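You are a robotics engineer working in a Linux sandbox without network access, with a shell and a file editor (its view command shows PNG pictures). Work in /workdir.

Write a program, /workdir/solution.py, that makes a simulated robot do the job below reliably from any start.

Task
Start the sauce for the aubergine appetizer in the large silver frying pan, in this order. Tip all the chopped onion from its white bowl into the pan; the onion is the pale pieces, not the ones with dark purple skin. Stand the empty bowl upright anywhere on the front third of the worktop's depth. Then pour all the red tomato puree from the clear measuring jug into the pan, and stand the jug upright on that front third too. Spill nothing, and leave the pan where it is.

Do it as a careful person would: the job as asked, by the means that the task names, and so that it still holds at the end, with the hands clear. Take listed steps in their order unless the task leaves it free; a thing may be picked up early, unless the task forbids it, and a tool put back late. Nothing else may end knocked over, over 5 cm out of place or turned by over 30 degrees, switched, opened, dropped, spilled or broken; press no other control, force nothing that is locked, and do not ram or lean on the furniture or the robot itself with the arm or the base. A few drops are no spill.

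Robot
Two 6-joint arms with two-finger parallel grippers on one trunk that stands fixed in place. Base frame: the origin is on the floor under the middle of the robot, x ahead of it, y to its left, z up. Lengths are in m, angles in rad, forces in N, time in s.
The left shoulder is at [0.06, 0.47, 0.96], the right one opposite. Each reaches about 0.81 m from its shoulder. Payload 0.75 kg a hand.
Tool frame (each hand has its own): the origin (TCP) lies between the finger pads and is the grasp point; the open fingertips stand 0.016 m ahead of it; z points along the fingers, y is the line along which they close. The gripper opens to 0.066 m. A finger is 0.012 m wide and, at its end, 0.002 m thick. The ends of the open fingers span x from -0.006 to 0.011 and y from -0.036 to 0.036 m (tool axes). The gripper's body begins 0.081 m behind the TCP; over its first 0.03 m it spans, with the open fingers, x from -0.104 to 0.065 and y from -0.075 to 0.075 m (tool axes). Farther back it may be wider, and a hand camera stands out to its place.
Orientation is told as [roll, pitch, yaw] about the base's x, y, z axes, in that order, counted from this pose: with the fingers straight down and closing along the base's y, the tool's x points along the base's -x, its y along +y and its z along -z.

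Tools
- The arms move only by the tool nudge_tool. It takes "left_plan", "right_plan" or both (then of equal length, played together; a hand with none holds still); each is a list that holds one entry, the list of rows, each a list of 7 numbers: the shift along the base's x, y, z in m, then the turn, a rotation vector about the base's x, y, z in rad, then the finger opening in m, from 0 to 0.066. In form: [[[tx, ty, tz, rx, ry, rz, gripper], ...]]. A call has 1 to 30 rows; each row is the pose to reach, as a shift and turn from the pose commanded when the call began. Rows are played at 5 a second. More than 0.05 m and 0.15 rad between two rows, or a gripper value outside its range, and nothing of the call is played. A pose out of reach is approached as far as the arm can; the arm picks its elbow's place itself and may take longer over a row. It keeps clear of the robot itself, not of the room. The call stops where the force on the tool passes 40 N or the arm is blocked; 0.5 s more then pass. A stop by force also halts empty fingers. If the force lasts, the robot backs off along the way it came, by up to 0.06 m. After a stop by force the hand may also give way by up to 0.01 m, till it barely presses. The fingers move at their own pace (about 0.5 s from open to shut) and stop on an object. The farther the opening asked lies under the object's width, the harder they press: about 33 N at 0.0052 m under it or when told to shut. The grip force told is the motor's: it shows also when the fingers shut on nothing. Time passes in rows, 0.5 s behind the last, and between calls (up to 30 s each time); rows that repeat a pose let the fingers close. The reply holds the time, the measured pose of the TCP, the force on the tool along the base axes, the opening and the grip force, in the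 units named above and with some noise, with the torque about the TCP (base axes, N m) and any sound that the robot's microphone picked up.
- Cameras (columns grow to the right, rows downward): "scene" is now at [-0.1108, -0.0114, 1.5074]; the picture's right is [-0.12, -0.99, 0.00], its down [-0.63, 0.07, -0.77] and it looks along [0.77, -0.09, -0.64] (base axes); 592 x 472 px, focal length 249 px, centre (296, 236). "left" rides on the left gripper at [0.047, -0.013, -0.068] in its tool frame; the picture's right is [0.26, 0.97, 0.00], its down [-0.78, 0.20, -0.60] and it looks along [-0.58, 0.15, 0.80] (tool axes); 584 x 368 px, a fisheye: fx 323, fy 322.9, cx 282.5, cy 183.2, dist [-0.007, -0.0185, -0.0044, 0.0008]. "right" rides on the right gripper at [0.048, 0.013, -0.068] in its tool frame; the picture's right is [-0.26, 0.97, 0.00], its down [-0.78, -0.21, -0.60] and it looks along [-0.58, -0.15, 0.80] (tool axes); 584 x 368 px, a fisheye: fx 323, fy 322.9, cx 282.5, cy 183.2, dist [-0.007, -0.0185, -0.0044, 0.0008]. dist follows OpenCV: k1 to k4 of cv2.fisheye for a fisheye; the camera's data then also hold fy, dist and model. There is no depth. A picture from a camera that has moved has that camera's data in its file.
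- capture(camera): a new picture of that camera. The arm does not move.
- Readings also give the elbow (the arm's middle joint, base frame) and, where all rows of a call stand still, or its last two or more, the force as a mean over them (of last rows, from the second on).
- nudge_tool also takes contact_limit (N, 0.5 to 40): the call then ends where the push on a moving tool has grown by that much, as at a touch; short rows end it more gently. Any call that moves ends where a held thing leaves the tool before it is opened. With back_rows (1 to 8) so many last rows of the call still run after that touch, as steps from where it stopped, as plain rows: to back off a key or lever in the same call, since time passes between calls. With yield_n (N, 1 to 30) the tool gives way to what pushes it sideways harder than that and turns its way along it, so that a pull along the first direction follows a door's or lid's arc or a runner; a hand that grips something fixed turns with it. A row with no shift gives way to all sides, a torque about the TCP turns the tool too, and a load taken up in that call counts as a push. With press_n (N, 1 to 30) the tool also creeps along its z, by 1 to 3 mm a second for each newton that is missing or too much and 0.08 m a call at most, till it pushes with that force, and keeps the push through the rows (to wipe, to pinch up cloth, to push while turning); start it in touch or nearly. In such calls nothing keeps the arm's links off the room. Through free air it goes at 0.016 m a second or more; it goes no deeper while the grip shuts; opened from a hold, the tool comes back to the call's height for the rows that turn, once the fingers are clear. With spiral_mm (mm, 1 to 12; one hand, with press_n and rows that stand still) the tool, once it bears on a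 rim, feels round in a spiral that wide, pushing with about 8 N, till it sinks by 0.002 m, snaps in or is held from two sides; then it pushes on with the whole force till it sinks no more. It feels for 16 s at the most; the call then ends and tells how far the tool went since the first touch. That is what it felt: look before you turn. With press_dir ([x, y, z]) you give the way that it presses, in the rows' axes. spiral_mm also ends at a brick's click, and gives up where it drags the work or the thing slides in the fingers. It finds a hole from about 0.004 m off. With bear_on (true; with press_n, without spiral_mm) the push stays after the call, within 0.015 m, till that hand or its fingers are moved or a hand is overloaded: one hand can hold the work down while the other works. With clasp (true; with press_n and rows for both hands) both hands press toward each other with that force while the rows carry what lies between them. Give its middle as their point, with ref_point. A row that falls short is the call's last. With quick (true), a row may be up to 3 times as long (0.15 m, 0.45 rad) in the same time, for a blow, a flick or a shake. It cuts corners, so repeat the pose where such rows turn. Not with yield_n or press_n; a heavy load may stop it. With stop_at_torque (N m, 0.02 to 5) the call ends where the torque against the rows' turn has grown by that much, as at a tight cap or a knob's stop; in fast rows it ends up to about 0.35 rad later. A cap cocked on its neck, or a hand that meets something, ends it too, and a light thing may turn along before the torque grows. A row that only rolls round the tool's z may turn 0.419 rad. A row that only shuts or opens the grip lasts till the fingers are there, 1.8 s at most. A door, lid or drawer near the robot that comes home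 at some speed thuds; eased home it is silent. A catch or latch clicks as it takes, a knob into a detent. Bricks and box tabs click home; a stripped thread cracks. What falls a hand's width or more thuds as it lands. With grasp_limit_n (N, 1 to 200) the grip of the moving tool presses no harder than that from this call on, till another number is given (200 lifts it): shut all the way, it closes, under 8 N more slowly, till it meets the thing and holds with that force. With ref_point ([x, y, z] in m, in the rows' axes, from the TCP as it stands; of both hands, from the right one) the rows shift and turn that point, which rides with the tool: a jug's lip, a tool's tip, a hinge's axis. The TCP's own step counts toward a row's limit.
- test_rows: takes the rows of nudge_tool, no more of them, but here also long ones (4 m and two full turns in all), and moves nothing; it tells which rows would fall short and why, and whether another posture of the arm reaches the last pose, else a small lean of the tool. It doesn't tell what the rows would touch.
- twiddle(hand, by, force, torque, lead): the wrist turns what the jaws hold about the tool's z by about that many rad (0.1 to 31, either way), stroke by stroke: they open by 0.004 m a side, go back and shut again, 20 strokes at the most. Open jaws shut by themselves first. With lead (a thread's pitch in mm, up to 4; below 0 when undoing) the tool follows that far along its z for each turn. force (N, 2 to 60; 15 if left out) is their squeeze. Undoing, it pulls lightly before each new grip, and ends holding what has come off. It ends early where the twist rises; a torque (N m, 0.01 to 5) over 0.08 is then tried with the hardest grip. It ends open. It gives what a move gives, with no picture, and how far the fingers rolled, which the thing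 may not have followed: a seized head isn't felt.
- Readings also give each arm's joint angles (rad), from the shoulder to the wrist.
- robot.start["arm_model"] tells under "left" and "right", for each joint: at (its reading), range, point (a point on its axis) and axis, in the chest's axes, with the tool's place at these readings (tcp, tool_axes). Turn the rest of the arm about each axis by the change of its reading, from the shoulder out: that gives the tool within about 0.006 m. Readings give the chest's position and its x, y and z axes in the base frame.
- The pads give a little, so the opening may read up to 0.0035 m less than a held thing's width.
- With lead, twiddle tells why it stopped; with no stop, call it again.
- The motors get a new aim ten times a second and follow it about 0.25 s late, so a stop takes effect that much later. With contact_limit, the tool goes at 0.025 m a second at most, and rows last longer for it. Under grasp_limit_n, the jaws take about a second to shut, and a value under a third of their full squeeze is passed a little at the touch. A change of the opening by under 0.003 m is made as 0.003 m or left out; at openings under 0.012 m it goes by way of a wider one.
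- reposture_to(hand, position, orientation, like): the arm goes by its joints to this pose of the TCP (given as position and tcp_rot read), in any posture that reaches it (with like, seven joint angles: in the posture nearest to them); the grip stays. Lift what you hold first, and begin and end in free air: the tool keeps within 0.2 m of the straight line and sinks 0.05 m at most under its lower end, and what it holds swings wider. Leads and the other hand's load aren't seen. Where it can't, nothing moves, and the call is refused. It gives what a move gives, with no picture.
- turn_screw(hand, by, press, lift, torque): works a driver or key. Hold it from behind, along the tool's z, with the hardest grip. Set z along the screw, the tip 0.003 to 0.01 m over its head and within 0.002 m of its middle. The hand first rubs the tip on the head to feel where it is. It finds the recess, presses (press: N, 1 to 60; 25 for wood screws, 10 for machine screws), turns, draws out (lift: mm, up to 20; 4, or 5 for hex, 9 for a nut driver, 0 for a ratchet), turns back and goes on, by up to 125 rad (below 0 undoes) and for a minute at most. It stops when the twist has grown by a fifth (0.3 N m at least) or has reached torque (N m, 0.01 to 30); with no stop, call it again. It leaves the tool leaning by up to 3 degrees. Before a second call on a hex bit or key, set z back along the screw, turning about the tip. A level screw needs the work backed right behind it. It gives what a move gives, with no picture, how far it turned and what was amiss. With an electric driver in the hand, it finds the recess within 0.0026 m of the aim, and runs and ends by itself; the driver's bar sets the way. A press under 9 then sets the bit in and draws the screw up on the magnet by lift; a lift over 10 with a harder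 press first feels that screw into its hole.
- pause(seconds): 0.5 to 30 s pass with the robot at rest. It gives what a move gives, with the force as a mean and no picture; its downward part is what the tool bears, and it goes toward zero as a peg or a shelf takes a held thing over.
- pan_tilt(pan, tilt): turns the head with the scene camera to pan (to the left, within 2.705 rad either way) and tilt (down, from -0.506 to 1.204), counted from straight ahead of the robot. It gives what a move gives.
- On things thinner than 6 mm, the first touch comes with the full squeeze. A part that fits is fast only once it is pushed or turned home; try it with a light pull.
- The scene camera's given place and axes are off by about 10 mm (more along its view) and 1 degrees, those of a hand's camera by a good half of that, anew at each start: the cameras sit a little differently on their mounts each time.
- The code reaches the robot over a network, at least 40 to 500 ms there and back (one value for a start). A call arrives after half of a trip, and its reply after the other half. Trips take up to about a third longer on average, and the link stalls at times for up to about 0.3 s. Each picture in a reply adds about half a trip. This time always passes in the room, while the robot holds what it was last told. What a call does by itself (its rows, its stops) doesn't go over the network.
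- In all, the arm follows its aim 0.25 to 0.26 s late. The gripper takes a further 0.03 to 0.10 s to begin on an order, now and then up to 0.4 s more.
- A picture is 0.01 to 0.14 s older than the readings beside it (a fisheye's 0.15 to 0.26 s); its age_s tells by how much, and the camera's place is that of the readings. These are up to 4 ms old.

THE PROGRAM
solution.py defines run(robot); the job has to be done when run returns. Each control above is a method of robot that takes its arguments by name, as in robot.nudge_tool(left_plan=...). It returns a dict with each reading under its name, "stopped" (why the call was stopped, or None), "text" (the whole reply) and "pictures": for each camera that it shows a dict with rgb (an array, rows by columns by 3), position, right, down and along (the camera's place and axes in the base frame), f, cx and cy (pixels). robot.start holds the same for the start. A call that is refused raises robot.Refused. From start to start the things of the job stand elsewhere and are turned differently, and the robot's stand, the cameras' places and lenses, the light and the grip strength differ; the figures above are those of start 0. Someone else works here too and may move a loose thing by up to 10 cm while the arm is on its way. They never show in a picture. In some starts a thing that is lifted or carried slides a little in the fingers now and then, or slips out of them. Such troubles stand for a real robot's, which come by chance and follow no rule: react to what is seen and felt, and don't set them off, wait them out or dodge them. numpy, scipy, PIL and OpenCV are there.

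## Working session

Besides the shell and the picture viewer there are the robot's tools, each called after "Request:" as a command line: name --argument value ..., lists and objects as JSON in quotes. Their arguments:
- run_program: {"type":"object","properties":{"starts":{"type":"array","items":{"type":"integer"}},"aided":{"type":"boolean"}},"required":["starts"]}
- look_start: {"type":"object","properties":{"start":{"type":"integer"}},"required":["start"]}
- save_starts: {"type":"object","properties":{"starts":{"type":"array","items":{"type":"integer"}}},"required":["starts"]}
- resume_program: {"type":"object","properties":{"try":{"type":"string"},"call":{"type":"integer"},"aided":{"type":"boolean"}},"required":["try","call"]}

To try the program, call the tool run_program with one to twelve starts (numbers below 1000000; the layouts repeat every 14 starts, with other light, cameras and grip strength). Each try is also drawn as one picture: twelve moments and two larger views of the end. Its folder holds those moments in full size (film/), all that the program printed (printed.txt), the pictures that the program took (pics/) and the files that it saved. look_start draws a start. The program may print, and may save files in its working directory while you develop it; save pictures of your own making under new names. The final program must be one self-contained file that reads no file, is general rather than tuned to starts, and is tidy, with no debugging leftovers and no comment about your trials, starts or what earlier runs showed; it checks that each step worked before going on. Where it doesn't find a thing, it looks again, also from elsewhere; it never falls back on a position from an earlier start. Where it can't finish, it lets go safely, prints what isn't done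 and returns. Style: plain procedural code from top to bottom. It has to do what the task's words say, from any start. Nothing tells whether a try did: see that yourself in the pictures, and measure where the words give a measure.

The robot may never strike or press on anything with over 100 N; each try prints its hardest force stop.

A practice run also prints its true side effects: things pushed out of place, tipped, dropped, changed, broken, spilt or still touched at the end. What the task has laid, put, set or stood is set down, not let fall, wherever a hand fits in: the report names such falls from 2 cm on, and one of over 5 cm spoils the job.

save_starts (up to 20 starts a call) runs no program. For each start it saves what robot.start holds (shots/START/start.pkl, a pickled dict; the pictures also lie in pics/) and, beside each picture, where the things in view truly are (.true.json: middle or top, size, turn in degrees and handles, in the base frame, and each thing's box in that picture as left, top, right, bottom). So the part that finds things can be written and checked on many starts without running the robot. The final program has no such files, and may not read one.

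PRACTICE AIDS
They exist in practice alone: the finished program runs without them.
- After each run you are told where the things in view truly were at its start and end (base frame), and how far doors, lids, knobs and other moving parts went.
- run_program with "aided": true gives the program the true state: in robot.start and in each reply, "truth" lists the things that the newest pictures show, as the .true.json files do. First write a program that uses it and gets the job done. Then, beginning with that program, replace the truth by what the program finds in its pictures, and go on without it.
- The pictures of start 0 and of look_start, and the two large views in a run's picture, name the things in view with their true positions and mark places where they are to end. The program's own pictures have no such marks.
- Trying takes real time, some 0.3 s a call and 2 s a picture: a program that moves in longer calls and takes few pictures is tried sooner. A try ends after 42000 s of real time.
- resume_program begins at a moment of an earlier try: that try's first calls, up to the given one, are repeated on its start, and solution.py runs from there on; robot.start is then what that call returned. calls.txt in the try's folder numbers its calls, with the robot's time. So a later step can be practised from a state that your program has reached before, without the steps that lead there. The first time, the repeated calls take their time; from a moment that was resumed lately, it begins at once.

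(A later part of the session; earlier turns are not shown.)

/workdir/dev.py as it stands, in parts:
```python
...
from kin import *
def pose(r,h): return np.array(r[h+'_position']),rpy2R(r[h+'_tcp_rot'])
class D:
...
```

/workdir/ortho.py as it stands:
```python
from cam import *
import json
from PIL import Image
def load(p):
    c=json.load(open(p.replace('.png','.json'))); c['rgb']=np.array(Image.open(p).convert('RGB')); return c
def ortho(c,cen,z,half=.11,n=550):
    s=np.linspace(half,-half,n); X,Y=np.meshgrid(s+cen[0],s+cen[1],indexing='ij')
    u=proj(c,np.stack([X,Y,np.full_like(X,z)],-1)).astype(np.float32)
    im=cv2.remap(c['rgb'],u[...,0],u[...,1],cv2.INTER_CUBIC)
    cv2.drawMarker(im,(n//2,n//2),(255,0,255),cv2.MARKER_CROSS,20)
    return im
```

View /workdir/v/a.png

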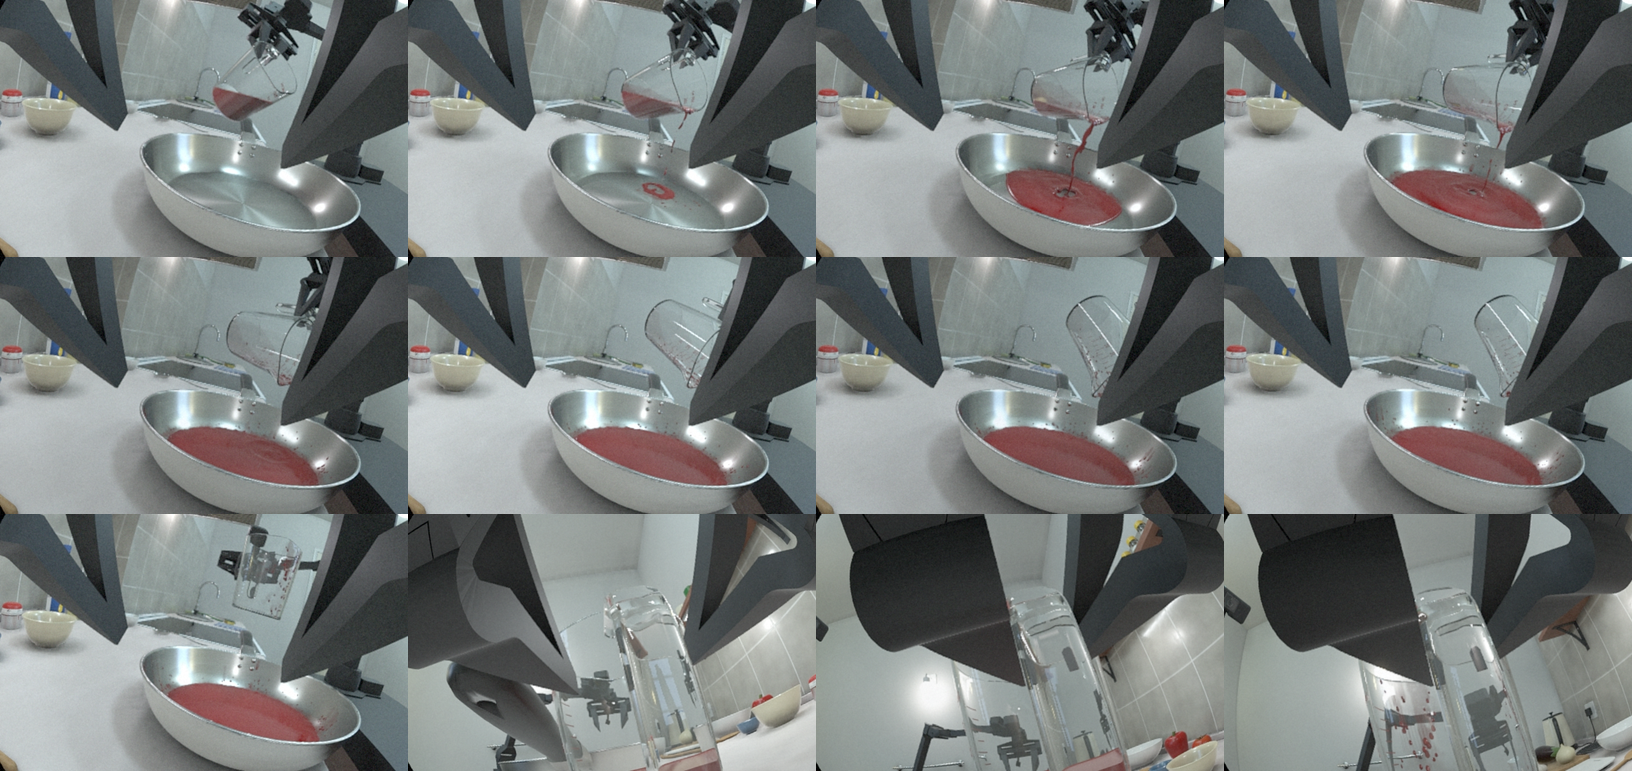

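```bash
cd /workdir; mkdir -p parts; cat > parts/1_head.py <<'E'
"""Tip the onion into the frying pan, then pour the tomato puree into it.

The head camera finds the things, a hand camera fits the rim of each vessel, and each vessel is
tipped about its lip along a path that is checked against a model of the arm.
A pose is a pair (position, rotation matrix) in the base frame. A vessel's own frame lies in the
middle of its rim with z up; the jug's x points to its spout.
"""
import cv2
import numpy as np
from scipy.ndimage import gaussian_filter1d, map_coordinates
from scipy.optimize import least_squares
from scipy.spatial.transform import Rotation

UP = np.array([0.0, 0.0, 1.0])
FINGERS_DOWN = np.diag([-1.0, 1.0, -1.0])
OPEN = 0.066

WORKTOP_HEIGHT = 0.86
WORKTOP_THICKNESS = 0.03
FRONT_THIRD = 0.25
PAN_RADIUS, PAN_HEIGHT = 0.1445, 0.06
PAN_HANDLE_END, PAN_HANDLE_HEIGHT = 0.35, 0.091

SHOULDER = {"left": np.array([0.06, 0.47, 0.96]), "right": np.array([0.06, -0.47, 0.96])}
UPPER_ARM, FOREARM, HAND_LENGTH, ELBOW_OFFSET = 0.306, 0.3, 0.2, 0.197
JOINT_LOW = np.array([-3.05, -1.81, 0.03, -3.05, -1.83, -3.05])
JOINT_HIGH = np.array([3.05, 1.22, 3.10, 3.05, 2.19, 3.05])
FINGERTIP = np.array([[0.013, 0.0412, -0.009], [0.0065, 0.034, 0.016],
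                      [-0.0021, 0.033, 0.016], [-0.0079, 0.033, -0.009]])
HAND_HULL = np.array([[x, y, z] for xs, ys, zs in (
    ((-0.03, 0.03), (-0.075, 0, 0.075), (-0.081, -0.111)),
    ((-0.112, -0.065), (-0.025, 0.025), (-0.1, -0.145)),
    ((0.056,), (-0.02, 0.02), (-0.062,)),
    ((-0.04, 0.04), (-0.04, 0.04), (-0.16, -0.22))) for x in xs for y in ys for z in zs])

ROUND = np.linspace(-np.pi, np.pi, 120, endpoint=False)
CIRCLE = np.c_[np.cos(ROUND), np.sin(ROUND), 0 * ROUND]
SPOUT = np.exp(-(ROUND / 0.36) ** 2)[:, None]

BOWL = {
    "name": "bowl", "hand": "left", "height": 0.068, "radius": 0.0766, "foot": 0.04, "mark": "edge",
    "rim": CIRCLE * (0.0766 - 0.0026 * np.cos(4 * ROUND))[:, None], "symmetry": 4,
    "body": np.vstack([CIRCLE[::8] * r - UP * d for r, d in ((0.079, 0), (0.063, 0.04), (0.04, 0.068))]),
    "opening": 0.04, "held width": (0.0015, 0.012),
    "tilts": (0, 30, 125), "rates": (25, 14), "rolls": (-30, -20, -40, -10, -50),
}
JUG = {
    "name": "jug", "hand": "right", "height": 0.119, "radius": 0.048, "foot": 0.04, "mark": "line",
    "rim": CIRCLE * (0.048 + 0.013 * SPOUT) - 0.004 * SPOUT * UP, "symmetry": 1,
    "body": np.vstack([CIRCLE[::8] * r - UP * d for r, d in ((0.05, 0), (0.046, 0.06), (0.042, 0.119))]),
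    "opening": 0.056, "held width": (0.012, 0.024),
    "tilts": (0, 45, 92, 115), "rates": (22, 5, 12), "rolls": (10, 15, 20, 25, 30, 35, 40),
}


# ---------------------------------------------------------------- geometry

def turn(vector):
    return Rotation.from_rotvec(vector).as_matrix()


def yaw(angle):
    return turn(np.multiply.outer(angle, UP))


def pitch(angle):
    return turn(np.multiply.outer(angle, [0.0, 1.0, 0.0]))


def heading(vector):
    return np.arctan2(vector[1], vector[0])


def level(angle):
    return np.array([np.cos(angle), np.sin(angle), 0.0])


def pointing(azimuth, dip):
    """Tool rotation with the fingers along an azimuth, dipped below the level, closing level."""
    return yaw(azimuth) @ pitch(dip - np.pi / 2) @ FINGERS_DOWN


def levelling(rotation):
    """The smallest turn that sets this frame's z upright."""
    axis = np.cross(rotation[:, 2], UP)
    return turn(axis * np.arccos(np.clip(rotation[2, 2], -1, 1)) / (np.linalg.norm(axis) + 1e-12))


def between(poses, step, step_turn):
    """The way through these poses, cut into steps; the first pose is left out."""
    way = []
    for (p0, r0), (p1, r1) in zip(poses[:-1], poses[1:]):
        swing = Rotation.from_matrix(r1 @ r0.T).as_rotvec()
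        count = int(max(np.linalg.norm(p1 - p0) / step, np.linalg.norm(swing) / step_turn) + 0.999) or 1
        way += [(p0 + (p1 - p0) * k / count, turn(swing * k / count) @ r0) for k in range(1, count + 1)]
    return way


def ease_of_reach(hand, poses):
    """Least room to full stretch, joint ends and a straight wrist; below 0 the arm can't follow."""
    points, frames = np.array([p for p, _ in poses]), np.array([r for _, r in poses])
    wrist = points - HAND_LENGTH * frames[:, :, 2] - SHOULDER[hand]
    distance = np.linalg.norm(wrist, axis=1)
    span = np.clip(distance, 0.05, UPPER_ARM + FOREARM - 1e-4)
    waist = np.arctan2(wrist[:, 1], wrist[:, 0])
    lean = np.arctan2(np.hypot(wrist[:, 0], wrist[:, 1]), wrist[:, 2])
    upper = lean - np.arccos((UPPER_ARM ** 2 + span ** 2 - FOREARM ** 2) / (2 * UPPER_ARM * span))
    fore = lean + np.arccos((FOREARM ** 2 + span ** 2 - UPPER_ARM ** 2) / (2 * FOREARM * span))
    tool = (yaw(waist) @ pitch(fore)).transpose(0, 2, 1) @ frames
    joints = np.c_[waist, upper - ELBOW_OFFSET, fore - upper + ELBOW_OFFSET,
                   np.unwrap(np.arctan2(tool[:, 1, 2], tool[:, 0, 2])),
                   np.arccos(np.clip(tool[:, 2, 2], -1, 1)),
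                   np.unwrap(np.arctan2(tool[:, 2, 1], -tool[:, 2, 0]))]
    return min((UPPER_ARM + FOREARM - distance.max()) / 0.04,
               np.minimum(joints - JOINT_LOW, JOINT_HIGH - joints).min() / 0.25,
               (joints[:, 4].min() - 0.1) / 0.3)


E
cat > parts/2_see.py <<'E'
# ---------------------------------------------------------------- pictures

def read_picture(picture):
    """Add the camera's axes, brightness, greenness, redness and a mask of big dark things."""
    view = dict(picture, position=np.array(picture["position"], float))
    view["axes"] = np.array([picture["right"], picture["down"], picture["along"]]).T
    rgb = cv2.GaussianBlur(picture["rgb"].astype(np.float32), (0, 0), 0.9)
    log = np.log(rgb + 6)
    view["light"] = np.log(rgb.mean(2) + 6)
    view["green"] = log[..., 1] - log[..., 0]
    view["blue"] = log[..., 2] - log[..., 1]
    view["red"] = (log[..., 0] - log[..., 1:].max(2) > 0.45).astype(np.float32)
    dark = (rgb.max(2) < 0.38 * np.percentile(rgb.max(2), 80)).astype(np.uint8)
    dark = cv2.morphologyEx(dark, cv2.MORPH_OPEN, np.ones((11, 11)))
    view["hidden"] = cv2.dilate(dark, np.ones((7, 7))).astype(np.float32)
    return view


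def project(view, points):
    x, y, z = np.moveaxis((points - view["position"]) @ view["axes"], -1, 0)
    if view.get("model") == "fisheye":
        off = np.hypot(x, y) + 1e-12
        angle = np.arctan2(off, z)
        scale = angle * np.polyval([*view["dist"][::-1], 1], np.minimum(angle, 1.3) ** 2) / off
    else:
        scale = 1 / np.maximum(z, 1e-3)
    return np.stack([view["cx"] + view["f"] * scale * x, view["cy"] + view.get("fy", view["f"]) * scale * y], -1)


def sample(image, pixels, outside=None):
    mode = {"mode": "nearest"} if outside is None else {"cval": outside}
    return map_coordinates(image, [pixels[..., 1], pixels[..., 0]], order=1, **mode)


def plane(middle, half_x, half_y, cell):
    """A level grid of points around this middle; x runs down its rows."""
    x, y = np.meshgrid(np.arange(-half_x, half_x, cell), np.arange(-half_y, half_y, cell), indexing="ij")
    return np.stack([x, y, 0 * x], -1) + middle


def ring_scores(view, grid, radius, mark):
    """For each grid point, how well the picture shows a level ring around it.

    An "edge" ring is greener inside than outside, a "line" ring is a thin dark line.
    """
    cell = grid[0, 1, 1] - grid[0, 0, 1]
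    pixels = project(view, grid)
    shown = 1 - sample(view["hidden"], pixels, outside=1)
    half = int(radius / cell) + 6
    x, y = np.mgrid[-half:half + 1, -half:half + 1] * cell
    off = np.hypot(x, y) + 1e-9
    ring = np.exp(-((off - radius) / max(cell, 0.003)) ** 2)
    ring /= ring.sum()
    if mark == "line":
        light = sample(view["light"], pixels)
        lines = cv2.morphologyEx(light, cv2.MORPH_BLACKHAT, np.ones((2 * int(0.004 / cell) + 3,) * 2))
        lines = np.clip(lines / 0.2, 0, 1) * shown
        return cv2.filter2D(lines, -1, ring) - cv2.GaussianBlur(lines, (0, 0), radius / cell)
    dx, dy = np.gradient(cv2.GaussianBlur(sample(view["green"], pixels), (0, 0), 0.003 / cell), cell)
    weight = shown / (np.hypot(dx, dy) + 3)
    return -cv2.filter2D(dx * weight, -1, ring * x / off) - cv2.filter2D(dy * weight, -1, ring * y / off)


def peaks(scores, grid, count, apart):
    """The best grid points with their scores, no two nearer than `apart`."""
    scores, found = scores.copy(), []
    for _ in range(count):
        at = np.unravel_index(scores.argmax(), scores.shape)
        found.append((grid[at], scores[at]))
        scores[np.linalg.norm(grid - grid[at], axis=-1) < apart] = -1
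    return found


def seek_outline(view, outline, mark, reach):
    """Across each pixel of a closed outline, find the mark within reach.

    Gives the offsets' directions, the pixels found, which were found and which could be seen.
    """
    along = np.roll(outline, -1, 0) - np.roll(outline, 1, 0)
    along /= np.linalg.norm(along, axis=1, keepdims=True) + 1e-9
    outward = np.c_[along[:, 1], -along[:, 0]]
    outward *= np.sign(((outline - outline.mean(0)) * outward).sum())
    offsets = np.arange(-reach - 4, reach + 4.1, 0.5)
    pixels = (outline[:, None, None] + outward[:, None, None] * offsets[:, None, None]
              + along[:, None, None] * np.arange(-2, 3)[:, None])
    if mark == "edge":
        strength = -gaussian_filter1d(sample(view["green"], pixels).mean(2), 2, order=1) / 0.004
    else:
        strength = gaussian_filter1d(sample(view["light"], pixels).mean(2), 2.5, order=2) / 0.002
    hidden = sample(view["hidden"], pixels, outside=1).max(2) > 0
    strength[hidden | (np.abs(offsets) > reach)] = 0
    seen = ~hidden[:, len(offsets) // 2]
    return outward, outline + outward * offsets[strength.argmax(1), None], (strength.max(1) > 1) & seen, seen


def fit_rim(view, rim, mark, pose, slack, reaches):
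    """Move a rim onto its mark in the picture; slack is the doubt in its three shifts and three turns.

    Gives the pose, the number of rim points that match and the number that could be seen.
    """
    def moved(change):
        return pose[0] + change[:3], turn(change[3:]) @ pose[1]

    def misses(change):
        middle, frame = moved(change)
        return ((project(view, rim @ frame.T + middle) - target) * outward).sum(1)[found]

    def cost(change):
        miss = misses(change) / max(0.8, reach / 5)
        return np.r_[np.sign(miss) * np.sqrt(np.log1p(miss ** 2)), change / slack]

    change = np.zeros(6)
    for reach in reaches:
        middle, frame = moved(change)
        outward, target, found, seen = seek_outline(view, project(view, rim @ frame.T + middle), mark, reach)
        change = least_squares(cost, change, x_scale=slack, max_nfev=12).x
    return moved(change), int((np.abs(misses(change)) < 1.5).sum()), int(seen.sum())


def mount_offset(view, tool):
    """How far a hand camera sits off its told place (tool axes), judged by the open fingertips, or None."""
    light = np.log(cv2.GaussianBlur(np.minimum(view["rgb"].mean(2), 130), (0, 0), 0.7) + 15)
    fingers = np.array([FINGERTIP * [1, -1, 1], FINGERTIP]) @ tool[1].T + tool[0]
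    offset = np.zeros(3)
    for reach, step in ((55, 1), (6, 0.5)):
        shifts = np.stack(np.meshgrid(*[np.arange(-reach, reach + 0.1, step)] * 2), -1).reshape(-1, 2)
        corners, weakest = [], 1
        for outline in project(view, fingers - tool[1] @ offset):
            contrast = []
            for a, b in zip(outline[:-1], outline[1:]):
                out = np.array([b[1] - a[1], a[0] - b[0]]) / np.linalg.norm(b - a)
                out *= 1.5 * np.sign(out @ ((a + b) / 2 - outline.mean(0)))
                side = (a + np.linspace(0.1, 0.9, 8)[:, None] * (b - a))[:, None] + shifts
                contrast.append(np.clip(sample(light, side + out) - sample(light, side - out), -0.5, 1).mean(0))
            best = np.sum(contrast, 0).argmax()
            corners.append(outline[1] + shifts[best])
            weakest = min(weakest, *(side[best] for side in contrast))
        fit = least_squares(lambda e: (project(view, fingers[:, 1] - tool[1] @ e) - corners).ravel(), offset)
        offset = fit.x
    return offset if np.abs(fit.fun).max() < 3 and weakest > 0.15 else None


# ---------------------------------------------------------------- finding things

def worktop_grid(height, cell=0.003):
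    return plane(np.array([0.6, 0.1, WORKTOP_HEIGHT + height]), 0.42, 0.95, cell)


def find_front_edge(view):
    """The worktop's front edge as a point and the direction into the worktop, or None."""
    best = (0.3, None)
    for angle in np.radians(np.arange(-20, 21, 1)):
        grid = plane(np.zeros(3), 0.2, 0.4, 0.005) @ yaw(angle).T + [0.45, 0.1, WORKTOP_HEIGHT - WORKTOP_THICKNESS]
        pixels = project(view, grid)
        step = np.median(np.subtract(*[sample(view["light"] + view["green"], pixels[rows])
                                       for rows in (np.s_[4:], np.s_[:-4])]), axis=1)
        step = gaussian_filter1d(step, 1)
        if step.max() > best[0]:
            best = (step.max(), (grid[step.argmax() + 2].mean(0), level(angle)))
    return best[1]


def find_pan(view, near=None):
    """The middle of the pan's rim, or None."""
    grid = worktop_grid(PAN_HEIGHT) if near is None else plane(near, 0.3, 0.3, 0.003)
    middle, _ = peaks(ring_scores(view, grid, PAN_RADIUS, "edge"), grid, 1, 0.1)[0]
    slack = np.array([0.01, 0.01, 0.004, 0.005, 0.005, 0.01])
    (middle, _), matching, seen = fit_rim(view, CIRCLE * PAN_RADIUS, "edge", (middle, np.eye(3)), slack, (4, 3))
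    return middle if matching > max(40, 0.45 * seen) else None


def find_pan_handle(view, pan):
    """The direction of the dark bar that leads away from the pan."""
    def darkness(angle):
        bar = pan + (PAN_HANDLE_HEIGHT - PAN_HEIGHT - 0.01) * UP + np.outer(np.linspace(0.22, 0.33, 12), level(angle))
        side = 0.035 * level(angle + np.pi / 2)
        left, middle, right = (sample(view["light"], project(view, bar + k * side)) for k in (-1, 0, 1))
        return np.clip(np.minimum(left, right) - middle, 0, 1.5).mean()

    return level(max(ROUND, key=darkness))


def filling(view, middle, frame=np.eye(3), radius=0.04, depth=0.035):
    """Brightness, greenness and blueness on a disc inside a bowl, each counted from the bowl's own rim."""
    disc = np.vstack([CIRCLE * r for r in np.linspace(0.1, 1, 10) * radius]) - depth * UP
    inside, rim = project(view, disc @ frame.T + middle), project(view, CIRCLE * 0.07 @ frame.T + middle)
    return [sample(view[layer], inside) - np.median(sample(view[layer], rim)) for layer in ("light", "green", "blue")]


def find_bowl(view):
    """The middle of the rim of the small bowl that holds pale pieces and no dark purple ones, or None."""
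    grid = worktop_grid(BOWL["height"])
    for middle, score in peaks(ring_scores(view, grid, BOWL["radius"], "edge"), grid, 5, 0.1):
        light, green, blue = filling(view, middle + [0.01, 0, 0], radius=0.03, depth=0.025)
        trace("bowl?", middle, score, np.median(light), light.std(), np.median(blue), np.percentile(green, 5), np.percentile(light, 5))
        pieces = np.median(blue) < -0.04 and light.std() > 0.05
        purple = np.mean((green < -0.12) & (light < -0.6)) > 0.03
        if score > 0.3 and pieces and not purple:
            return middle
    return None


def find_jug(view, edge, pan):
    """The middle of the rim of the clear jug with red in it, or None."""
    grid = worktop_grid(JUG["height"])
    red = cv2.GaussianBlur(sample(view["red"], project(view, grid - 0.1 * UP)), (0, 0), 7)
    scores = np.minimum(red, 0.5) + 2 * ring_scores(view, grid, JUG["radius"], "line")
    depth = (grid - edge[0]) @ edge[1]
    scores[(red < 0.15) | (depth < 0.03) | (depth > 0.4) | (np.linalg.norm(grid - pan, axis=-1) < 0.18)] = 0
    middle, score = peaks(scores, grid, 1, 0.1)[0]
    trace("jug?", middle, score)
    return middle if score > 0.3 else None


def find_rim(view, vessel, near):
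    """Search a hand camera's picture for a vessel's rim. Gives its pose as the camera is told to stand, or None."""
    slack = np.array([0.015, 0.015, 0.012, 0.07, 0.07, 0.2])
    starts = []
    for rise in (-0.012, 0, 0.012):
        grid = plane(near + rise * UP, 0.22, 0.22, 0.002)
        starts += peaks(ring_scores(view, grid, vessel["radius"], vessel["mark"]), grid, 2, 0.03)
    fits = [fit_rim(view, CIRCLE * vessel["radius"], vessel["mark"], (middle, np.eye(3)), slack, (12, 8, 5))
            for middle, _ in sorted(starts, key=lambda start: -start[1])[:4]]
    middle, frame = max(fits, key=lambda fit: fit[1])[0]
    angles = np.arange(0, 2 * np.pi / vessel["symmetry"], np.pi / 8)
    fits = [fit_rim(view, vessel["rim"], vessel["mark"], (middle, levelling(frame).T @ yaw(angle)), slack, (10, 5, 3))
            for angle in angles]
    pose, matching, seen = fit_rim(view, vessel["rim"], vessel["mark"], max(fits, key=lambda fit: fit[1])[0], slack, (4, 3))
    trace("rim", pose[0], np.degrees(Rotation.from_matrix(pose[1]).as_euler("zyx"))[::-1], matching, seen, [f[1] for f in fits], picture=(view, vessel["rim"], pose))
    return pose if matching > max(45, 0.65 * seen) and pose[1][2, 2] > 0.97 else None


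E
cat > parts/0_trace.py <<'E'
COUNT = [0]
def trace(*a, picture=None):
    print("   .", *[np.round(x, 3).tolist() if isinstance(x, (np.ndarray, float, np.floating)) else x for x in a])
    if picture is not None:
        view, rim, pose = picture
        im = view["rgb"].copy()
        for p in project(view, rim @ pose[1].T + pose[0]):
            if np.abs(p).max() < 2000:
                cv2.circle(im, (int(round(p[0])), int(round(p[1]))), 1, (255, 0, 255), -1)
        COUNT[0] += 1
        cv2.imwrite("fit%02d.png" % COUNT[0], im[..., ::-1])


E
cat parts/1_head.py parts/0_trace.py parts/2_see.py > see.py; cat > t7.py <<'E'
import pickle,json,time
from see import *
from ortho import load
V=[(2,load('runs/003_start2/pics/003_scene.png'))]+[(s,pickle.load(open(f'shots/{s}/start.pkl','rb'))['pictures']['scene']) for s in (0,3,7,8,9,13)]
for s,c in V:
    T={t['name']:t for t in json.load(open(f'shots/{s}/pics/000_scene.true.json'))['things']}
    t0=time.time(); v=read_picture(c); e=find_front_edge(v); p=find_pan(v); pt=np.array(T['frying pan']['centre'])+[0,.1025,.015]
    print(s,'edge',(e[0][0]-(pt[0]-.093)).round(3),e[1].round(2),'pan',None if p is None else (p-pt).round(3),find_pan_handle(v,pt if p is None else p).round(2))
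    b=find_bowl(v); j=find_jug(v,e,pt)
    print('   bowl',None if b is None else (b-T['onion bowl']['centre']).round(3)[:2],'jug',None if j is None else (j-T['tomato jug']['centre']-[0,.011,0]).round(3)[:2],round(time.time()-t0,1))
E
python3 t7.py
```

```text
2 edge -0.037 [1. 0. 0.] pan [-0.016  0.018 -0.01 ] [ 0. -1.  0.]
   . bowl? [0.441, 0.26, 0.928] 0.5189999938011169 -0.18400000035762787 0.14399999380111694 -0.0949999988079071 -0.024000000208616257 -0.42399999499320984
   . jug? [0.486, -0.298, 0.979] 0.8209999799728394
   bowl [-0.018  0.023] jug [-0.029  0.023] 0.4
0 edge 0.003 [ 1.   -0.02  0.  ] pan [0.006 0.003 0.006] [0.95 0.31 0.  ]
   . bowl? [0.594, 0.29, 0.928] 0.4429999887943268 -0.29899999499320984 0.10700000077486038 -0.07199999690055847 -0.024000000208616257 -0.48899999260902405
   . jug? [0.66, -0.271, 0.979] 0.4620000123977661
   bowl [0.02  0.011] jug [0.045 0.   ] 0.3
3 edge -0.012 [ 1.   -0.02  0.  ] pan [ 0.005  0.004 -0.002] [ 0. -1.  0.]
   . bowl? [0.573, 0.23, 0.928] 0.4519999921321869 -0.296999990940094 0.14499999582767487 -0.09099999815225601 -0.032999999821186066 -0.5680000185966492
   . jug? [0.513, -0.322, 0.979] 0.5170000195503235
   bowl [0.006 0.007] jug [-0.052 -0.001] 0.4
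7 edge -0.032 [1. 0. 0.] pan None [-0.1  -0.99  0.  ]
   . bowl? [0.585, 0.218, 0.928] 0.42800000309944153 -0.31200000643730164 0.11299999803304672 -0.0949999988079071 -0.020999999716877937 -0.5370000004768372
   . jug? [0.63, -0.304, 0.979] 0.5139999985694885
   bowl [-0.033  0.   ] jug [0.015 0.017] 0.3
8 edge -0.027 [1.   0.02 0.  ] pan [-0.012  0.015  0.001] [ 0.05 -1.    0.  ]
   . bowl? [0.483, 0.302, 0.928] 0.41200000047683716 -0.25 0.1289999932050705 -0.08799999952316284 -0.03799999877810478 -0.4169999957084656
   . jug? [0.531, -0.244, 0.979] 0.8169999718666077
   bowl [-0.018  0.018] jug [0.016 0.027] 0.3
9 edge -0.017 [1. 0. 0.] pan [ 0.008  0.004 -0.011] [0.84 0.54 0.  ]
   . bowl? [0.456, 0.236, 0.928] 0.4749999940395355 -0.2800000011920929 0.11400000005960464 -0.10400000214576721 -0.03999999910593033 -0.503000020980835
   . jug? [0.51, -0.31, 0.979] 0.6029999852180481
   bowl [-0.006  0.   ] jug [-0.005  0.011] 0.3
13 edge 0.003 [1.   0.02 0.  ] pan None [ 0.95 -0.31  0.  ]
   . bowl? [0.873, 0.068, 0.928] 0.36800000071525574 0.08399999886751175 0.18199999630451202 0.0010000000474974513 -0.004999999888241291 -0.39100000262260437
   . bowl? [0.807, -0.133, 0.928] 0.35499998927116394 1.3009999990463257 0.10300000011920929 -0.057999998331069946 -0.13099999725818634 1.125
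   . jug? [0.624, -0.28, 0.979] 0.6200000047683716
   bowl [ 0.25  -0.417] jug [ 0.059 -0.009] 0.3
```

```bash
cd /workdir; ls -la . parts runs; cat parts/1_head.py; cat parts/0_trace.py
```

```text
.:
total 128
drwxr-xr-x  9 agent agent  4096 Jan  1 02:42 .
drwxr-xr-x 22 root  root   4096 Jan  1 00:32 ..
drwxr-xr-x  2 agent agent  4096 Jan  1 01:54 __pycache__
-rw-r--r--  1 agent agent  1388 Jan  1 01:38 cam.py
-rw-r--r--  1 agent agent  2247 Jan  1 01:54 dev.py
-rw-r--r--  1 agent agent  1137 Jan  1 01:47 fingers.py
-rw-r--r--  1 agent agent  3800 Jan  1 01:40 fitshape.py
-rw-r--r--  1 agent agent  1817 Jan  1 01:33 kin.py
-rw-r--r--  1 agent agent   841 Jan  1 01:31 mont.py
-rw-r--r--  1 agent agent   502 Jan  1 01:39 ortho.py
drwxr-xr-x  2 agent agent  4096 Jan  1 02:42 parts
drwxr-xr-x  2 agent agent  4096 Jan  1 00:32 pics
-rw-r--r--  1 agent agent  2793 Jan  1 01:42 plan0.py
-rw-r--r--  1 agent agent  1382 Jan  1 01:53 plan1.py
drwxr-xr-x  7 agent agent  4096 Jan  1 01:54 runs
-rw-r--r--  1 agent agent 17666 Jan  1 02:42 see.py
drwxr-xr-x 16 agent agent  4096 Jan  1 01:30 shots
-rw-r--r--  1 agent agent  1936 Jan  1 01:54 solution.py
drwxr-xr-x  3 agent agent  4096 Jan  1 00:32 start0
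-rw-r--r--  1 agent agent  1574 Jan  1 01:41 t1.py
-rw-r--r--  1 agent agent   828 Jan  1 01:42 t2.py
-rw-r--r--  1 agent agent   752 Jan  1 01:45 t3.py
-rw-r--r--  1 agent agent  1104 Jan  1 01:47 t4.py
-rw-r--r--  1 agent agent  1593 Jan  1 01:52 t5.py
-rw-r--r--  1 agent agent   942 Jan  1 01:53 t6.py
-rw-r--r--  1 agent agent   847 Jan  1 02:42 t7.py
drwxr-xr-x  2 agent agent  4096 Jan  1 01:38 v
-rw-r--r--  1 agent agent  3788 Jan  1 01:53 vis.py

parts:
total 32
drwxr-xr-x 2 agent agent  4096 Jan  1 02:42 .
drwxr-xr-x 9 agent agent  4096 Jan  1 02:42 ..
-rw-r--r-- 1 agent agent   524 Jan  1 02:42 0_trace.py
-rw-r--r-- 1 agent agent  5185 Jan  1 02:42 1_head.py
-rw-r--r-- 1 agent agent 11957 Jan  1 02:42 2_see.py

runs:
total 28
drwxr-xr-x 7 agent agent 4096 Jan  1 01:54 .
drwxr-xr-x 9 agent agent 4096 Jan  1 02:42 ..
drwxr-xr-x 3 agent agent 4096 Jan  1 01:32 002_start2
drwxr-xr-x 4 agent agent 4096 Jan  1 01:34 003_start2
drwxr-xr-x 4 agent agent 4096 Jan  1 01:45 004_start2
drwxr-xr-x 4 agent agent 4096 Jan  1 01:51 005_start2
drwxr-xr-x 4 agent agent 4096 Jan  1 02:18 006_start2
"""Tip the onion into the frying pan, then pour the tomato puree into it.

The head camera finds the things, a hand camera fits the rim of each vessel, and each vessel is
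tipped about its lip along a path that is checked against a model of the arm.
A pose is a pair (position, rotation matrix) in the base frame. A vessel's own frame lies in the
middle of its rim with z up; the jug's x points to its spout.
"""
import cv2
import numpy as np
from scipy.ndimage import gaussian_filter1d, map_coordinates
from scipy.optimize import least_squares
from scipy.spatial.transform import Rotation

UP = np.array([0.0, 0.0, 1.0])
FINGERS_DOWN = np.diag([-1.0, 1.0, -1.0])
OPEN = 0.066

WORKTOP_HEIGHT = 0.86
WORKTOP_THICKNESS = 0.03
FRONT_THIRD = 0.25
PAN_RADIUS, PAN_HEIGHT = 0.1445, 0.06
PAN_HANDLE_END, PAN_HANDLE_HEIGHT = 0.35, 0.091

SHOULDER = {"left": np.array([0.06, 0.47, 0.96]), "right": np.array([0.06, -0.47, 0.96])}
UPPER_ARM, FOREARM, HAND_LENGTH, ELBOW_OFFSET = 0.306, 0.3, 0.2, 0.197
JOINT_LOW = np.array([-3.05, -1.81, 0.03, -3.05, -1.83, -3.05])
JOINT_HIGH = np.array([3.05, 1.22, 3.10, 3.05, 2.19, 3.05])
FINGERTIP = np.array([[0.013, 0.0412, -0.009], [0.0065, 0.034, 0.016],
                      [-0.0021, 0.033, 0.016], [-0.0079, 0.033, -0.009]])
HAND_HULL = np.array([[x, y, z] for xs, ys, zs in (
    ((-0.03, 0.03), (-0.075, 0, 0.075), (-0.081, -0.111)),
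    ((-0.112, -0.065), (-0.025, 0.025), (-0.1, -0.145)),
    ((0.056,), (-0.02, 0.02), (-0.062,)),
    ((-0.04, 0.04), (-0.04, 0.04), (-0.16, -0.22))) for x in xs for y in ys for z in zs])

ROUND = np.linspace(-np.pi, np.pi, 120, endpoint=False)
CIRCLE = np.c_[np.cos(ROUND), np.sin(ROUND), 0 * ROUND]
SPOUT = np.exp(-(ROUND / 0.36) ** 2)[:, None]

BOWL = {
    "name": "bowl", "hand": "left", "height": 0.068, "radius": 0.0766, "foot": 0.04, "mark": "edge",
    "rim": CIRCLE * (0.0766 - 0.0026 * np.cos(4 * ROUND))[:, None], "symmetry": 4,
    "body": np.vstack([CIRCLE[::8] * r - UP * d for r, d in ((0.079, 0), (0.063, 0.04), (0.04, 0.068))]),
    "opening": 0.04, "held width": (0.0015, 0.012),
    "tilts": (0, 30, 125), "rates": (25, 14), "rolls": (-30, -20, -40, -10, -50),
}
JUG = {
    "name": "jug", "hand": "right", "height": 0.119, "radius": 0.048, "foot": 0.04, "mark": "line",
    "rim": CIRCLE * (0.048 + 0.013 * SPOUT) - 0.004 * SPOUT * UP, "symmetry": 1,
    "body": np.vstack([CIRCLE[::8] * r - UP * d for r, d in ((0.05, 0), (0.046, 0.06), (0.042, 0.119))]),
    "opening": 0.056, "held width": (0.012, 0.024),
    "tilts": (0, 45, 92, 115), "rates": (22, 5, 12), "rolls": (10, 15, 20, 25, 30, 35, 40),
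}


# ---------------------------------------------------------------- geometry

def turn(vector):
    return Rotation.from_rotvec(vector).as_matrix()


def yaw(angle):
    return turn(np.multiply.outer(angle, UP))


def pitch(angle):
    return turn(np.multiply.outer(angle, [0.0, 1.0, 0.0]))


def heading(vector):
    return np.arctan2(vector[1], vector[0])


def level(angle):
    return np.array([np.cos(angle), np.sin(angle), 0.0])


def pointing(azimuth, dip):
    """Tool rotation with the fingers along an azimuth, dipped below the level, closing level."""
    return yaw(azimuth) @ pitch(dip - np.pi / 2) @ FINGERS_DOWN


def levelling(rotation):
    """The smallest turn that sets this frame's z upright."""
    axis = np.cross(rotation[:, 2], UP)
    return turn(axis * np.arccos(np.clip(rotation[2, 2], -1, 1)) / (np.linalg.norm(axis) + 1e-12))


def between(poses, step, step_turn):
    """The way through these poses, cut into steps; the first pose is left out."""
    way = []
    for (p0, r0), (p1, r1) in zip(poses[:-1], poses[1:]):
        swing = Rotation.from_matrix(r1 @ r0.T).as_rotvec()
        count = int(max(np.linalg.norm(p1 - p0) / step, np.linalg.norm(swing) / step_turn) + 0.999) or 1
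        way += [(p0 + (p1 - p0) * k / count, turn(swing * k / count) @ r0) for k in range(1, count + 1)]
    return way


def ease_of_reach(hand, poses):
    """Least room to full stretch, joint ends and a straight wrist; below 0 the arm can't follow."""
    points, frames = np.array([p for p, _ in poses]), np.array([r for _, r in poses])
    wrist = points - HAND_LENGTH * frames[:, :, 2] - SHOULDER[hand]
    distance = np.linalg.norm(wrist, axis=1)
    span = np.clip(distance, 0.05, UPPER_ARM + FOREARM - 1e-4)
    waist = np.arctan2(wrist[:, 1], wrist[:, 0])
    lean = np.arctan2(np.hypot(wrist[:, 0], wrist[:, 1]), wrist[:, 2])
    upper = lean - np.arccos((UPPER_ARM ** 2 + span ** 2 - FOREARM ** 2) / (2 * UPPER_ARM * span))
    fore = lean + np.arccos((FOREARM ** 2 + span ** 2 - UPPER_ARM ** 2) / (2 * FOREARM * span))
    tool = (yaw(waist) @ pitch(fore)).transpose(0, 2, 1) @ frames
    joints = np.c_[waist, upper - ELBOW_OFFSET, fore - upper + ELBOW_OFFSET,
                   np.unwrap(np.arctan2(tool[:, 1, 2], tool[:, 0, 2])),
                   np.arccos(np.clip(tool[:, 2, 2], -1, 1)),
                   np.unwrap(np.arctan2(tool[:, 2, 1], -tool[:, 2, 0]))]
    return min((UPPER_ARM + FOREARM - distance.max()) / 0.04,
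               np.minimum(joints - JOINT_LOW, JOINT_HIGH - joints).min() / 0.25,
               (joints[:, 4].min() - 0.1) / 0.3)


COUNT = [0]
def trace(*a, picture=None):
    print("   .", *[np.round(x, 3).tolist() if isinstance(x, (np.ndarray, float, np.floating)) else x for x in a])
    if picture is not None:
        view, rim, pose = picture
        im = view["rgb"].copy()
        for p in project(view, rim @ pose[1].T + pose[0]):
            if np.abs(p).max() < 2000:
                cv2.circle(im, (int(round(p[0])), int(round(p[1]))), 1, (255, 0, 255), -1)
        COUNT[0] += 1
        cv2.imwrite("fit%02d.png" % COUNT[0], im[..., ::-1])
```

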